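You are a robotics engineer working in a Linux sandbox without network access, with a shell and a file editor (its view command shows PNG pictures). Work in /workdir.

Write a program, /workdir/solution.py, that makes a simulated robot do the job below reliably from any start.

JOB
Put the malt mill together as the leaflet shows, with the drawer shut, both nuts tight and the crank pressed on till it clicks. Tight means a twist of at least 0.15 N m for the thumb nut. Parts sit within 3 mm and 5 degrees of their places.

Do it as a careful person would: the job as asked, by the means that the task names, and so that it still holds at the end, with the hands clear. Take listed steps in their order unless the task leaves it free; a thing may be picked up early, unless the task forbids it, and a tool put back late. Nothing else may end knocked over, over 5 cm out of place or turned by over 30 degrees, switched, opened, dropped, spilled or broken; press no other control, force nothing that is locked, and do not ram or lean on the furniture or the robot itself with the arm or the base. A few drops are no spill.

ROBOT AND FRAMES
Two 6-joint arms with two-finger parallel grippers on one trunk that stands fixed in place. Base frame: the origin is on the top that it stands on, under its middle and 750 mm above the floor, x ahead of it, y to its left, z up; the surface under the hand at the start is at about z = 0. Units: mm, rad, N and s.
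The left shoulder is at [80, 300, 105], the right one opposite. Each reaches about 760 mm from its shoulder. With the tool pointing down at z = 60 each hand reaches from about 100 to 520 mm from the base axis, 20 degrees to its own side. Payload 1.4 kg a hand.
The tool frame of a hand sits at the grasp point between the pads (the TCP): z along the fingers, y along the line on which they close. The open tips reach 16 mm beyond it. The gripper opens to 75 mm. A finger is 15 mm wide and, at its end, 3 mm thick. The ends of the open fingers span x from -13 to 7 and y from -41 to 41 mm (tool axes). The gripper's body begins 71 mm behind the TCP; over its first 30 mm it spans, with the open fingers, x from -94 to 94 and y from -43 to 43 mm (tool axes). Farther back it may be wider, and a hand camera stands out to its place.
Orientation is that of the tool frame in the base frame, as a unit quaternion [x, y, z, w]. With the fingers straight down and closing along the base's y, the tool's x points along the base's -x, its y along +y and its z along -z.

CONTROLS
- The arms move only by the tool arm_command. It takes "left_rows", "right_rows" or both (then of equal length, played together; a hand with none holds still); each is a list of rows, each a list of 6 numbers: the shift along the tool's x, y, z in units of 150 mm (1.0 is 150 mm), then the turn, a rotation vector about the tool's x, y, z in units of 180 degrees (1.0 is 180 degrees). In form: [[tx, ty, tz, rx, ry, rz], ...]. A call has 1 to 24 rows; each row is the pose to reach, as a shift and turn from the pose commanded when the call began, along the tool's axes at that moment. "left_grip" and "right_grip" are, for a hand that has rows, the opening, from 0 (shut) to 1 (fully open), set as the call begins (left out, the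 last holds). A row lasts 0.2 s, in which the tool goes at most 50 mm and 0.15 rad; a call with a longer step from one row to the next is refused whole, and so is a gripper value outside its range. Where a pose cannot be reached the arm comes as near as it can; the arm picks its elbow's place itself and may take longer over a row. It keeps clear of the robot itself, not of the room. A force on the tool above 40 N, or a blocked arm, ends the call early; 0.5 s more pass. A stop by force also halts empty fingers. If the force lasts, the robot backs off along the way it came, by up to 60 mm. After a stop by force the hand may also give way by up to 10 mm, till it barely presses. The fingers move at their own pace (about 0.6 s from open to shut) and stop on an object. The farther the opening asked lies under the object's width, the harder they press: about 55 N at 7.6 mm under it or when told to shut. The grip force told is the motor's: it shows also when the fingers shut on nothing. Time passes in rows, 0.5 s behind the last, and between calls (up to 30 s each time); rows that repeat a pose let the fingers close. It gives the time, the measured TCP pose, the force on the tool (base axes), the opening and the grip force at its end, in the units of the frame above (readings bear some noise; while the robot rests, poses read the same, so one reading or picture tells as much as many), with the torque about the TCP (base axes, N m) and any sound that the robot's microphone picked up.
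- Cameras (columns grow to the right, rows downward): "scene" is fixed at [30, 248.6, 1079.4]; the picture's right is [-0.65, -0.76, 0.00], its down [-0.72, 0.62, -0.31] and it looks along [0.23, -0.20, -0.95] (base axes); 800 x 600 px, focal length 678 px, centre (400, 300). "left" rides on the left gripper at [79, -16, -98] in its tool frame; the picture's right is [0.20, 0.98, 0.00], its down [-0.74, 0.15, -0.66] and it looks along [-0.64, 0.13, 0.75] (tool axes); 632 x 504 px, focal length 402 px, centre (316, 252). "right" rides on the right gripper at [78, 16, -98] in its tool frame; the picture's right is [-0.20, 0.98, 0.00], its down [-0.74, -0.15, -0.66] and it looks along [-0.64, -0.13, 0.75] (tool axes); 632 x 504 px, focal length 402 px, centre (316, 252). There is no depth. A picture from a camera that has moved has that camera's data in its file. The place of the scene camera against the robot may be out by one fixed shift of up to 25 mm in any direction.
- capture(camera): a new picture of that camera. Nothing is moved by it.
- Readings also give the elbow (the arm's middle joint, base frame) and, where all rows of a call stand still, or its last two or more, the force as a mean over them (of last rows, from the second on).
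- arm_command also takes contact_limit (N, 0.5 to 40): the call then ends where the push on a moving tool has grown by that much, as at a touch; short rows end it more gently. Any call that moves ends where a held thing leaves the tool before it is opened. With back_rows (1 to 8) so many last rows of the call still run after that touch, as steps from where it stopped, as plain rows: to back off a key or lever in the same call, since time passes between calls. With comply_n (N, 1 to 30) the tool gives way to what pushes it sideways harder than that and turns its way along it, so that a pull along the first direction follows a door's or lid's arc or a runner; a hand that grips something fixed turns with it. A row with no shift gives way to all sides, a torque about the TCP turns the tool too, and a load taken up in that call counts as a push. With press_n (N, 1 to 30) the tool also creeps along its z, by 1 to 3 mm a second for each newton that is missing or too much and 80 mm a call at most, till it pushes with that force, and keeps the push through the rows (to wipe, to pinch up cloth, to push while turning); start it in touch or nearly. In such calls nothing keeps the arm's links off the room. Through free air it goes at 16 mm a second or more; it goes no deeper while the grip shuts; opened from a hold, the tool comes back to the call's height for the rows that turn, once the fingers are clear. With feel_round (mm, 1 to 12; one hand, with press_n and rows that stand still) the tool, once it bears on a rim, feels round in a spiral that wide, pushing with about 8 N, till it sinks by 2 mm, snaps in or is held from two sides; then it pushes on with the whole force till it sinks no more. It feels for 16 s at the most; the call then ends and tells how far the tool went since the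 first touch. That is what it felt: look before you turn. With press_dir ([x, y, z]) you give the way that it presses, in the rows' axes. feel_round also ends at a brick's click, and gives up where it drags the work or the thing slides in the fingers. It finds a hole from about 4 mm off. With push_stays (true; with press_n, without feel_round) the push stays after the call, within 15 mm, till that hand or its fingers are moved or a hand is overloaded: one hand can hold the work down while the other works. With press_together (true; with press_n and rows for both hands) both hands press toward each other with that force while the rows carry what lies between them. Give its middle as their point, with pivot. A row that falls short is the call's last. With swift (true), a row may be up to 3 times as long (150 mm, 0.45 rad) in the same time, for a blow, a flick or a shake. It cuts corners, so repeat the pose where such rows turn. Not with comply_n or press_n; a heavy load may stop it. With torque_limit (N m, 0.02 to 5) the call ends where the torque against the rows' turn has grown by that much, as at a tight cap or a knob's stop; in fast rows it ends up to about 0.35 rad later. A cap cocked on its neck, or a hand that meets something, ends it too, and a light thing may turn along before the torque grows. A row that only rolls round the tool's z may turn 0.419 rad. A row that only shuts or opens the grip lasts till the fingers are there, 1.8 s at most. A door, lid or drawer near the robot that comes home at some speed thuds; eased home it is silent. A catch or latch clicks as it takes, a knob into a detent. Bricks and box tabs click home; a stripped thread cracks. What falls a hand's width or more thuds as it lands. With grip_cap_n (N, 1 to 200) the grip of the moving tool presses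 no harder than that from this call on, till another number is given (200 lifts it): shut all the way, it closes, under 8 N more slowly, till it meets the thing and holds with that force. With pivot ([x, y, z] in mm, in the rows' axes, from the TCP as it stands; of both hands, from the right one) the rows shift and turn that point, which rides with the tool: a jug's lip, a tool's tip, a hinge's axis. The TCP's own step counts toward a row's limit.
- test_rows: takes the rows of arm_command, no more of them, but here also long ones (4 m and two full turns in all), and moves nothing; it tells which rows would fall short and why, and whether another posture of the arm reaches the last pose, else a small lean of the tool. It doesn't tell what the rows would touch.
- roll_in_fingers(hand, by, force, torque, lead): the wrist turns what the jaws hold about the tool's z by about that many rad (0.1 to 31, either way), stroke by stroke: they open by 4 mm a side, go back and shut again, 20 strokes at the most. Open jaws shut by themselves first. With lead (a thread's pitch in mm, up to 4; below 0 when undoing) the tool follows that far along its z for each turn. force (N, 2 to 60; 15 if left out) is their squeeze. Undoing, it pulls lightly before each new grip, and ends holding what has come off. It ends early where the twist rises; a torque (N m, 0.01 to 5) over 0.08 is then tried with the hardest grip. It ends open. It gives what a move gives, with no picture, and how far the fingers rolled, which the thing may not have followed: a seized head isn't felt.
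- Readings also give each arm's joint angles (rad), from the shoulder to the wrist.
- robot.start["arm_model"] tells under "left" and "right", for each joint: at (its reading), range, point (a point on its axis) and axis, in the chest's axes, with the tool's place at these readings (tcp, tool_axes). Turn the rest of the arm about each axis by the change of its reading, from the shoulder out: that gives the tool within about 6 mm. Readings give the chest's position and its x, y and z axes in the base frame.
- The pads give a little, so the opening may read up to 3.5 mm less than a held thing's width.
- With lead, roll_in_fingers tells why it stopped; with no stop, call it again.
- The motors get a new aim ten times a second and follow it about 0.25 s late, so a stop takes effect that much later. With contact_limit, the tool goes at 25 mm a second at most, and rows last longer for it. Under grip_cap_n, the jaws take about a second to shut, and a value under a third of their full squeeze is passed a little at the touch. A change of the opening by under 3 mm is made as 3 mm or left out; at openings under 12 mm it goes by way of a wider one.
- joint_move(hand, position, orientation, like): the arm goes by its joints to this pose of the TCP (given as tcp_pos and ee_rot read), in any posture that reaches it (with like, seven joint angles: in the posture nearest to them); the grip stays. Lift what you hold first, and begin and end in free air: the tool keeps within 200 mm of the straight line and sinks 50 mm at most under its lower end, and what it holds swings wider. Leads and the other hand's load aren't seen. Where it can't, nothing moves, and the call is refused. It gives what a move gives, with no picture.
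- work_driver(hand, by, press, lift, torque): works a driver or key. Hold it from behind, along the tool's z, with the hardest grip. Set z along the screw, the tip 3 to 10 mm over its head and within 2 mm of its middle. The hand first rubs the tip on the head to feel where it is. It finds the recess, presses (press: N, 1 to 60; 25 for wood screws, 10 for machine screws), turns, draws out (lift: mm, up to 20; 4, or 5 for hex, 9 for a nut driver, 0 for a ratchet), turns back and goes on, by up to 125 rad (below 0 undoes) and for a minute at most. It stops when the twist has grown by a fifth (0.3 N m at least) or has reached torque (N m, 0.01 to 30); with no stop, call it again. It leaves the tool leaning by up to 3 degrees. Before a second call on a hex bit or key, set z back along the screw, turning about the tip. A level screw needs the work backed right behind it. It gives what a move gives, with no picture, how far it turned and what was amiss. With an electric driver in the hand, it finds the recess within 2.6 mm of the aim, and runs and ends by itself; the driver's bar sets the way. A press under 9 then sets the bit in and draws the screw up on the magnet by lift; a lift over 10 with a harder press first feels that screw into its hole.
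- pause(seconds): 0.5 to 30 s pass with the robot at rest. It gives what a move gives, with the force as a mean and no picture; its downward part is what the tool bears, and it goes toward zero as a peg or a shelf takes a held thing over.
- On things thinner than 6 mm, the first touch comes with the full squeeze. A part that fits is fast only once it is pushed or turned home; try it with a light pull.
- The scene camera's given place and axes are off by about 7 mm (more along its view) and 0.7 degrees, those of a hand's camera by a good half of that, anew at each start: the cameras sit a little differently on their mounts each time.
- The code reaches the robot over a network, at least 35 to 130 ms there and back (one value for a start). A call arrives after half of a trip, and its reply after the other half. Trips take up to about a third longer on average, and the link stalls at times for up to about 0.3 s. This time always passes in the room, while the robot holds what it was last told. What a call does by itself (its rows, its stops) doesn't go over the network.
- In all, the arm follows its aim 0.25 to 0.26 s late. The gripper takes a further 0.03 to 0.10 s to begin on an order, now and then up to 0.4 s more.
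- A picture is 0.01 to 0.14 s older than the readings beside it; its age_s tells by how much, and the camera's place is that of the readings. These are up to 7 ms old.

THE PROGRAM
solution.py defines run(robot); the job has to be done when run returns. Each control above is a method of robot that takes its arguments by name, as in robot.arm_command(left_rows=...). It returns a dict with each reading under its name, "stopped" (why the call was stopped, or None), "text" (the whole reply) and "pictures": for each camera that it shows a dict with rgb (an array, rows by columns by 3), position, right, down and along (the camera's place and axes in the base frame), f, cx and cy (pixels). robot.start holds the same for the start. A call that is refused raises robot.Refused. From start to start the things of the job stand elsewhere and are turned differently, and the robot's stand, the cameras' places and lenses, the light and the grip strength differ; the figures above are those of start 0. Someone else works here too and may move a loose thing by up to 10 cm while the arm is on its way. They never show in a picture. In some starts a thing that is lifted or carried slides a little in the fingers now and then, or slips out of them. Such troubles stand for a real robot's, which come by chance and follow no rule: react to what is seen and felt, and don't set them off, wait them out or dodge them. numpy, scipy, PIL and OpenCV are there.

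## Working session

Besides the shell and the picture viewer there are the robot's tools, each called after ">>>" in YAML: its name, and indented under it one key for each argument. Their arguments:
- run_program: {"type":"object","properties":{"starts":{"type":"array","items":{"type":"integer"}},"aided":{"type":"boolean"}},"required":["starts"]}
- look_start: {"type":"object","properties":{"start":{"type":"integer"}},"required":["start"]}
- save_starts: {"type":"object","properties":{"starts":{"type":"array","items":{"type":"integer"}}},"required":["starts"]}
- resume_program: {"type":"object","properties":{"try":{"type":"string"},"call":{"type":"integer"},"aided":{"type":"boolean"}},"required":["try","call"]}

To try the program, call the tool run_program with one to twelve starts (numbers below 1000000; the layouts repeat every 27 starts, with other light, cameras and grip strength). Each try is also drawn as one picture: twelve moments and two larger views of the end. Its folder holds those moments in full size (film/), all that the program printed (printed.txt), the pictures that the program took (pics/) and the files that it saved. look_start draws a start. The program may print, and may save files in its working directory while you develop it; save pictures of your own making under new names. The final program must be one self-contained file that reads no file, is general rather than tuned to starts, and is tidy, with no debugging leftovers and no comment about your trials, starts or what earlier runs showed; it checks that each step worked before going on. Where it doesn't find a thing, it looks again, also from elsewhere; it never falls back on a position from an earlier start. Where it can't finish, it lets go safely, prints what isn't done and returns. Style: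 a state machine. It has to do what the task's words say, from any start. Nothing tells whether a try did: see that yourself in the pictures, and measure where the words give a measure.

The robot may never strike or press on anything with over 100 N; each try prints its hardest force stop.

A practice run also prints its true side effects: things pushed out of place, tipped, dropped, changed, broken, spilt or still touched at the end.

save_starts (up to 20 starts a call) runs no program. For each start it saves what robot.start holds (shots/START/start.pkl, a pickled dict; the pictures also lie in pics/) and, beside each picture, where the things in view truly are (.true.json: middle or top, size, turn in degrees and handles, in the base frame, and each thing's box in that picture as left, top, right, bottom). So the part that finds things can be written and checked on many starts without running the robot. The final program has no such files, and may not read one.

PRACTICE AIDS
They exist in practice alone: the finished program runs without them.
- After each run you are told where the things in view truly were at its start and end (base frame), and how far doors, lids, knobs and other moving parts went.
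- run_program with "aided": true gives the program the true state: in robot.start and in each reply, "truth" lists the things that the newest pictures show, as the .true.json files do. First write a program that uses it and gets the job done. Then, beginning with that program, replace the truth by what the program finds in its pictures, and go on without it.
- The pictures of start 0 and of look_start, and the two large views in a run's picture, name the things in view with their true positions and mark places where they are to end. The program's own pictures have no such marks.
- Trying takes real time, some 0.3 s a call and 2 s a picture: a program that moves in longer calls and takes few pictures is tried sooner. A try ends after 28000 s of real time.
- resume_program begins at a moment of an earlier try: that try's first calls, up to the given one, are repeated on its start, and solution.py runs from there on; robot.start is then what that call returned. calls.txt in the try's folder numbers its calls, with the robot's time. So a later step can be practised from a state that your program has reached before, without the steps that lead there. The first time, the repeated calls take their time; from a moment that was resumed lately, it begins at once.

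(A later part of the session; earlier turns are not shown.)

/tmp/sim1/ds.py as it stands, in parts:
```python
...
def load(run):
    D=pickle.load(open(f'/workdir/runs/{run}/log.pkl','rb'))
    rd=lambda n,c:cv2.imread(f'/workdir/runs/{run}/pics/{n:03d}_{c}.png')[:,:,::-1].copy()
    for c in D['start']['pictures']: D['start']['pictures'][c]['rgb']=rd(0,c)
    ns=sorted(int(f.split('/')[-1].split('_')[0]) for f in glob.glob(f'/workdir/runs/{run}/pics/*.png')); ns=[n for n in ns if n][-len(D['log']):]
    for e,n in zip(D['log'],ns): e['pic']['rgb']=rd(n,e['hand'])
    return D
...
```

```bash
cd /workdir; cat runs/045_start2/pics/175_left.json | head -c 600; echo; ls runs/044_start2/pics | grep png | head -40 | tr '\n' ' '; sed -n '1,60p' runs/044_start2/calls.txt | awk '{printf "%s:%s ",$1,substr($4,1,1)}'; python3 - <<'E'
import pickle
d=pickle.load(open('/workdir/shots/2/start.pkl','rb'))
for s in ('left','right'): print(s,[j['range'] for j in d['arm_model'][s]['joints']] if 'joints' in d['arm_model'][s] else d['arm_model'][s])
E
cat src/40_vision.py
```

```text
{"position": [299.0, 115.3, 187.0], "right": [0.961, -0.2727, -0.0473], "down": [-0.0827, -0.4457, 0.8914], "along": [-0.2642, -0.8527, -0.4508], "f": 401.5, "cx": 316.0, "cy": 252.0, "age_s": 0.1}
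000_left.png 000_right.png 000_scene.png 007_left.png 010_left.png 012_left.png 015_left.png 017_left.png 020_left.png 022_left.png 025_left.png 029_left.png 032_left.png 034_left.png 040_right.png 042_right.png 044_right.png 047_right.png 049_right.png 052_right.png 054_right.png 057_right.png 061_right.png 063_right.png 066_right.png 081_right.png 083_right.png 096_right.png 1002_right.png 1004_left.png 1037_left.png 1038_right.png 1044_left.png 1046_left.png 104_left.png 1056_left.png 1058_left.png 1064_left.png 1067_left.png 106_left.png 1:a 2:a 3:a 4:a 5:a 6:c 7:a 8:c 9:a 10:c 11:a 12:c 13:a 14:c 15:a 16:c 17:a 18:c 19:a 20:c 21:a 22:a 23:c 24:a 25:c 26:a 27:c 28:a 29:a 30:a 31:c 32:a 33:c 34:a 35:c 36:a 37:c 38:a 39:c 40:a 41:c 42:a 43:c 44:a 45:c 46:a 47:a 48:c 49:a 50:c 51:a 52:c 53:a 54:a 55:a 56:a 57:a 58:a 59:p 60:a left {'at': [0.00524, 0.07069, 0.00017, 1.72857, 1.33989, 1.56661, 0.01012], 'range': [[-2.58309, 3.01942], [-1.53589, 2.05949], [0.0, 0.0], [0.03491, 3.05433], [-1.53589, 1.53589], [0.03491, 3.10669], [-2.05949, 2.05949]], 'point': [[60.0, 300.0, -40.9], [80.0, 299.9, 0.0], [80.0, 299.9, 0.0], [98.6, 299.8, 263.4], [350.9, 298.4, 266.3], [390.5, 298.3, 192.4], [351.1, 298.3, 157.0]], 'axis': [[0.0, 0.0, -1.0], [0.0053, 1.0, 0.0], [0.0, 0.0, 0.0], [0.0053, 1.0, 0.0], [0.0053, 1.0, 0.0], [1.0, -0.0053, 0.0024], [-0.0024, 0.0042, 1.0]], 'slides': [False, False, False, False, False, False, False], 'tcp': [307.4, 297.6, 25.9], 'tool_axes': [[-1.0, -0.0048, -0.0024], [-0.0048, 1.0, -0.0042], [0.0024, -0.0042, -1.0]]}
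right {'at': [0.00367, 0.43319, 0.0, 1.27095, 1.42942, 1.56382, 0.00279], 'range': [[-2.58309, 3.01942], [-1.53589, 2.05949], [0.0, 0.0], [0.03491, 3.05433], [-1.53589, 1.53589], [0.03491, 3.10669], [-2.05949, 2.05949]], 'point': [[60.0, -300.0, -40.9], [80.0, -299.9, 0.0], [80.0, -299.9, 0.0], [190.8, -299.5, 239.7], [441.6, -298.6, 266.6], [481.7, -298.5, 192.9], [442.5, -298.4, 157.3]], 'axis': [[0.0, 0.0, 1.0], [-0.0036, 1.0, 0.0], [0.0, 0.0, 0.0], [-0.0036, 1.0, 0.0], [-0.0036, 1.0, 0.0], [-1.0, -0.0036, -0.008], [0.008, 0.007, -0.9999]], 'slides': [False, False, False, False, False, False, False], 'tcp': [399.5, -297.5, 25.9], 'tool_axes': [[-1.0, -0.0008, -0.008], [-0.0009, 1.0, 0.007], [0.008, 0.007, -0.9999]]}


# --------------------------------------------------------------------------------------- vision

def told_camera(picture):
    return exp(log(from_axes(picture["right"], picture["down"], picture["along"], picture["position"])))


class Lens:
    def __init__(self, picture):
        self.f, self.centre = picture["f"], (picture["cx"] - 0.5, picture["cy"] - 0.5)
        self.size = np.array(picture["rgb"].shape[1::-1])

    def pixels(self, points):
        """Where points in the camera's axes fall; those behind it fall far outside."""
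        scale = self.f / np.maximum(points[..., 2], 1e-3)
        return np.stack([points[..., 0] * scale + self.centre[0], points[..., 1] * scale + self.centre[1]], -1)

    def read(self, plane, pixels, *channel):
        """The plane's values at the pixels; outside the picture, those of its rim."""
        column, row = (np.clip(pixels[..., k] + 0.5, 0, int(self.size[k]) - 1).astype(np.intp) for k in (0, 1))
        return plane[*channel, row, column]

    def free_of(self, solids):
        """A mask of the pixels that the solids, given as (shape, pose in the camera's axes), leave free."""
        free = np.zeros(self.size[::-1], np.uint8)
        free[3:-3, 3:-3] = 1
        for shape, T in solids:
            for points in shape.pieces:
                points = apply(T, points)
                if points[:, 2].max() > 0:
                    points[:, 2] = np.maximum(points[:, 2], 5)
                    outline = cv2.convexHull(self.pixels(points).astype(np.int32))
                    cv2.fillConvexPoly(free, outline, 0)
                    cv2.polylines(free, [outline], True, 0, 9)
        return free > 0


def colour_table():
    """For each material and tint (log red/green, log blue/green), how much the tint speaks for it.

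    Glare and shade move a tint along its line to grey, so it scatters more along that line.
    """
    tints = np.stack(np.meshgrid(TINT_STEPS, TINT_STEPS, indexing="ij"), -1)

    def density(u, v, along, across):
        way = unit(np.array([u, v]))
        off = tints - (u, v)
        return np.exp(-0.5 * ((off @ way / along) ** 2 + (off @ (-way[1], way[0]) / across) ** 2)) / (along * across)

    materials = np.array([density(*tint) for tint in TINTS])
    usual = 0.5 * density(*TABLE_TINT) + 0.2 * materials[BOARD] + 0.05 * materials[METAL] + 0.3
    return (0.7 * materials / (materials + usual) - 0.3).astype(np.float32)


TINT_STEPS = np.arange(-64, 64) / 40
TINTS = [(-0.52, -0.3, 0.2, 0.09), (0.25, -0.55, 0.3, 0.09), (0.3, -0.85, 0.3, 0.09), (0.3, -0.35, 0.15, 0.08),
         (0, -0.07, 0.1, 0.08), (0.12, -0.2, 0.08, 0.07), (0, -0.05, 0.08, 0.08), (0, -0.05, 0.08, 0.08)]
TABLE_TINT = (-0.23, -0.16, 0.08, 0.06)
COLOUR_TABLE = colour_table()


def colour_evidence(rgb):
    level = np.log(cv2.blur(rgb, (3, 3)).astype(np.float32) + 8)
    steps = np.clip(40 * (level[..., ::2] - level[..., 1:2]) + 64.5, 0, 127).astype(np.intp)
    return COLOUR_TABLE[:, steps[..., 0], steps[..., 1]]


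BEARINGS = 8                      # edges are sorted by their direction in the picture
BLURS = np.array([1.5, 3, 6, 12, 24])


class View:
    """One picture of a hand camera."""

    def __init__(self, hand, rgb, q, opening):
        self.hand, self.lens, self.rgb, self.q, self.opening = hand, hand.lens, rgb, q, opening
        self.tone = cv2.GaussianBlur(np.sqrt(self.rgb.astype(np.float32) + 6) * 16, (0, 0), 0.7)
        self.maps, self.intruders = {}, []
        self.place()
        self.overlook([])

    def place(self):
        """Works out where the camera was, by the present calibration."""
        self.tool = self.hand.model.tool(self.q)
        self.camera = self.tool @ self.hand.camera.local

    def overlook(self, solids):
        """Searches are to pass over the gripper and these solids."""
        own = [] if self.opening is None else [(gripper(round(self.opening)), self.tool)]
        self.free = self.lens.free_of([(shape, inv(self.camera) @ T) for shape, T in own + solids])

    def edge_distances(self):
        """For each bearing, how far every pixel is from an edge that runs that way."""
        smooth = cv2.GaussianBlur(self.tone, (0, 0), 0.7)
        dx, dy = cv2.Sobel(smooth, cv2.CV_32F, 1, 0), cv2.Sobel(smooth, cv2.CV_32F, 0, 1)
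        xx, yy, xy = (dx * dx).sum(2), (dy * dy).sum(2), (dx * dy).sum(2)
        across, size = 0.5 * np.arctan2(2 * xy, xx - yy), np.sqrt(xx + yy)
        edge = cv2.Canny((size * np.cos(across)).astype(np.int16), (size * np.sin(across)).astype(np.int16), 16, 28, L2gradient=True)
        off = np.cos(2 * (across - np.arange(BEARINGS, dtype=np.float32)[:, None, None] * np.float32(PI / BEARINGS)))
        return np.array([np.minimum(4 * cv2.distanceTransform((~((edge > 0) & (near > 0.75))).astype(np.uint8), cv2.DIST_L2, 3), 255)
                         for near in off], np.uint8)

    def evidence(self, blur):
        """Maps of what speaks for or against an edge of each bearing, or a face of each material, being about here."""
        blur = BLURS[np.abs(np.log(BLURS / blur)).argmin()]
        if blur not in self.maps:
            near = np.exp(-0.5 * (np.arange(256, dtype=np.float32) / 4 / float(blur)) ** 2)[self.edge_distances]
            box_size = (int(8 * blur) + 13,) * 2
            planes = [plane - 0.6 * cv2.blur(plane, box_size) - 0.25 for plane in near]
            planes += [cv2.blur(plane, (int(blur) | 1,) * 2) for plane in colour_evidence(self.rgb)]
            self.maps[blur] = (100 * np.array(planes)).astype(np.int8)
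        return self.maps[blur] * self.free

    def rough_scores(self, shape, poses, slack):
        """How well the shape fits at each of many poses, each of which may be off by `slack` mm."""
        T = inv(self.camera) @ poses
        middle = apply(T, shape.middle)
        rim = self.lens.size / 2 + 0.5 * self.lens.f * shape.radius / np.maximum(middle[:, 2:], 50)
        rows = np.nonzero((middle[:, 2] > 50) & (np.abs(self.lens.pixels(middle) - self.lens.centre) < rim).all(1))[0]
        scores = np.zeros(len(poses))
        if len(rows):
            maps = self.evidence(slack * self.lens.f / np.median(middle[rows, 2]))
            T = T[rows].astype(np.float32)
            edges, ways, spots, materials = shape.sketch(unit(inv(T)[:, :3, 3] - shape.middle))
            edges, ways = apply(T, edges), ways @ np.swapaxes(T[:, :3, :3], 1, 2)
            right, down = (ways[..., k] * edges[..., 2] - edges[..., k] * ways[..., 2] for k in (0, 1))
            bearing = np.rint(np.arctan2(-right, down) * (BEARINGS / PI)).astype(np.intp) & (BEARINGS - 1)
            scores[rows] = (self.lens.read(maps, self.lens.pixels(edges), bearing).mean(1)
                            + self.lens.read(maps, self.lens.pixels(apply(T, spots)), BEARINGS + materials).mean(1)) / 100
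        return scores

    def colour_scores(self, material, points, slack):
        """How much the colours speak for the material being at each of the points."""
        local = apply(inv(self.camera), points)
        return self.lens.read(self.evidence(slack * self.lens.f / 350)[BEARINGS + material], self.lens.pixels(local)) / 100

    def blockers(self, solids):
        own = [] if self.opening is None else [(gripper(round(self.opening)), self.tool, 0.8)]
        return own + [(shape, T, -0.5) for shape, T in solids]

    def unhidden(self, points, blockers):
        """Which of the points are in the picture, with nothing before them."""
        local = apply(inv(self.camera), points)
        shown = (local[:, 2] > 30) & (np.abs(self.lens.pixels(local) - self.lens.centre) < self.lens.size / 2 - 5).all(1)
        eye, rays = self.camera[:3, 3], unit(points - self.camera[:3, 3])
        for shape, T, grow in blockers:
            rows = np.nonzero(shown & (norm(np.cross(rays, apply(T, shape.middle) - eye)) < shape.radius + 1))[0]
            if len(rows):
                shown[rows] = ~shape.hides(apply(inv(T), eye), apply(inv(T), points[rows]), grow)
        return shown

    def outline(self, shape, T, blockers):
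        """The shape's edge samples that this picture must show."""
        found = shape.seen_edges(apply(inv(T), self.camera[:3, 3]))
        found = found[::1 + len(found) // 700]
        return found[self.unhidden(apply(T, shape.edges[found]), blockers)]

    def match(self, shape, T, found, slack):
        """Looks across each edge sample for the picture's edge, about `slack` pixels either way.

        Returns the offsets, how they change with the pose, the trust in each match, the weight of
        each sample, and how much better the pose is borne out than one some pixels beside it.
        """
        T = inv(self.camera) @ T
        points, ways = apply(T, shape.edges[found]), shape.edge_ways[found] @ T[:3, :3].T
        flat = points[:, :2] / points[:, 2:]
        run = ways[:, :2] - flat * ways[:, 2:]
        along, scale = unit(run), self.lens.f / points[:, 2:]
        across = along[:, ::-1] * (-1, 1)
        slope = np.c_[across, -(across * flat).sum(1)] * scale @ T[:3, :3]
        reach = max(6, int(2.5 * slack + 2))
        steps = np.arange(-reach - 0.5, reach + 0.6, 0.5)
        lines = self.lens.pixels(points)[:, None] + steps[:, None] * across[:, None]
        tones = sum(cv2.remap(self.tone, (lines + k * along[:, None]).astype(np.float32), None, cv2.INTER_LINEAR,
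                              borderMode=cv2.BORDER_REPLICATE) for k in (-1.5, 0, 1.5)) / 3
        jump = norm(tones[:, 2:] - tones[:, :-2])
        before, here, after = jump[:, :-2], jump[:, 1:-1], jump[:, 2:]
        peak = (here > before) & (here >= after) & (here > 2)
        places = steps[2:-2] + 0.25 * peak * (before - after) / np.minimum(before - 2 * here + after, -1e-6)
        strength = peak * here / (here + 6)
        likely = strength * np.exp(-0.5 * (places / slack) ** 2)
        best = np.arange(len(found)), likely.argmax(1)
        clear = np.clip(strength / 0.5, 0, 1) ** 2
        borne = [(clear * np.exp(-0.5 * ((places - aside) / 1.0) ** 2)).max(1) for aside in (0, -4.5, -3, 3, 4.5)]
        weight = np.minimum(norm(run) * scale[:, 0] * shape.edge_lengths[found] / 4, 1)
        return (places[best], np.c_[slope, np.cross(shape.edges[found], slope)], likely[best] ** 2 / (likely.sum(1) + 0.05),
                weight, borne[0] - np.mean(borne[1:], 0))


class Fit:
    """A shape's pose, drawn from `start` onto the edges in the views.

    Each view may differ from the common pose by `play` (a covariance), as no calibration is perfect.
    `information` and `pull` tell what the edges alone say of the pose; `quality` (up to 1) how
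    well they bear it out, and `amount` how much of the outline was in sight.
    """

    def __init__(self, shape, start, guess, cov, views, solids, play, slacks=(3, 3, 2, 2, 1.3, 1, 1)):
        self.pose, self.quality, self.amount = start, 0, 0
        prior = np.linalg.inv(cov + spread(0.01, 1e-4))
        moves = shape.moves
        own = {view: np.zeros(6) for view in views}
        for k, slack in enumerate(slacks):
            if k % 4 == 0:
                outlines = {view: view.outline(shape, self.pose, view.blockers(solids)) for view in own}
                own = {view: own[view] for view in sorted(own, key=lambda view: -len(outlines[view]))[:8] if len(outlines[view]) > 5}
            if not own:
                self.quality = self.amount = 0
                return
            terms, borne, self.amount = {}, 0, 0
            for view in own:
                offsets, J, trust, weight, support = view.match(shape, self.pose @ exp(own[view]), outlines[view], slack)
                weighted = moves @ J.T * trust * weight / slack ** 2
                information = weighted @ J @ moves
                terms[view] = np.linalg.solve(np.eye(6) + information @ play, np.c_[information, weighted @ offsets + information @ own[view]])
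                borne, self.amount = borne + support @ weight, self.amount + weight.sum()
            self.information, self.pull = np.split(sum(terms.values()), [6], axis=1)
            step = moves @ np.linalg.solve(self.information + prior, self.pull[:, 0] + prior @ log(inv(self.pose) @ guess))
            own = {view: moves @ play @ term @ np.r_[-step, 1] for view, term in terms.items()}
            self.pose, self.pull = self.pose @ exp(step), self.pull[:, 0] - self.information @ step
            self.quality, self.views = borne / (self.amount + 3), list(own)

    @property
    def merit(self):
        return self.quality * self.amount / (self.amount + 15)


def search(shape, seeds, cov, views, slack, keep=1):
    """Poses near the seeds at which the shape fits best, by ever finer random trials.

    `cov` is the doubt about each seed, in the table's axes at the shape's middle; the seeds
    themselves lie about `slack` mm apart.
    """
    prior = np.linalg.inv(cov + spread(0.01, 1e-4))
    metric = np.linalg.inv(spread(1, 1.6 / shape.radius))
    changes = np.zeros((len(seeds), 6))
    if len(seeds) < 50:
        seeds, changes = np.repeat(seeds, 1500, 0), RANDOM.multivariate_normal(np.zeros(6), 1.5 * cov, 1500 * len(seeds))
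    while True:
        middles = apply(seeds, shape.middle)
        poses = pose(middles + changes[:, :3], changes[:, 3:]) @ pose(-middles) @ seeds
        scores = sum(view.rough_scores(shape, poses, slack) for view in views) - 0.01 * ((changes @ prior) * changes).sum(1)
        order = np.argsort(-scores)[:3000]
        peaks = order[distinct(shape, poses[order], 0.3 * shape.radius + slack, int(keep * max(slack, 1.2) ** 0.7))]
        if slack < 1.2:
            return poses[peaks]
        best = np.union1d(peaks, order[distinct(shape, poses[order], slack, 5 + int(slack))])
        best = np.r_[best, np.repeat(best, 1200 // len(best) + 20)]
        steps = RANDOM.multivariate_normal(np.zeros(6), np.linalg.inv(2 * prior + 1.5 * metric / slack ** 2), len(best))
        steps[:len(set(best))] = 0
        seeds, changes, slack = seeds[best], changes[best] + steps, slack * 0.7


def distinct(shape, poses, apart, count):
    """The first `count` of the poses, leaving out each that is within `apart` mm of an earlier one."""
    marks = apply(poses, shape.marks)
    left, chosen = np.ones(len(poses), bool), []
    while left.any() and len(chosen) < count:
        chosen.append(left.argmax())
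        left &= norm(marks[:, None] - apply(poses[chosen[-1]] @ shape.twins, shape.marks)).max(2).min(1) > apart
    return chosen
```

```bash
cd /workdir && wc -l src/* && cat build.sh
```

```text
   177 src/10_geometry.py
   254 src/20_shapes.py
   164 src/30_belief.py
   263 src/40_vision.py
   269 src/50_motion.py
   312 src/60_world.py
   252 src/70_grasps.py
    75 src/75_floor.py
   377 src/80_skills.py
   274 src/90_job.py
     1 src/dev_0.py
    23 src/dev_a.py
    23 src/dev_b.py
    17 src/dev_c.py
    13 src/dev_d.py
    16 src/dev_h.py
    90 src/dev_hooks.py
     7 src/dev_survey.py
  2607 total
#!/bin/bash
# build.sh [dev files..]: joins src/NN_*.py (+ dev files) into solution.py
cd /workdir; cat src/[0-9]*.py > solution.py
if [ $# -gt 0 ]; then cat src/dev_hooks.py >> solution.py; for f in "$@"; do cat src/dev_$f.py >> solution.py; done; fi
python3 -m py_compile solution.py
```

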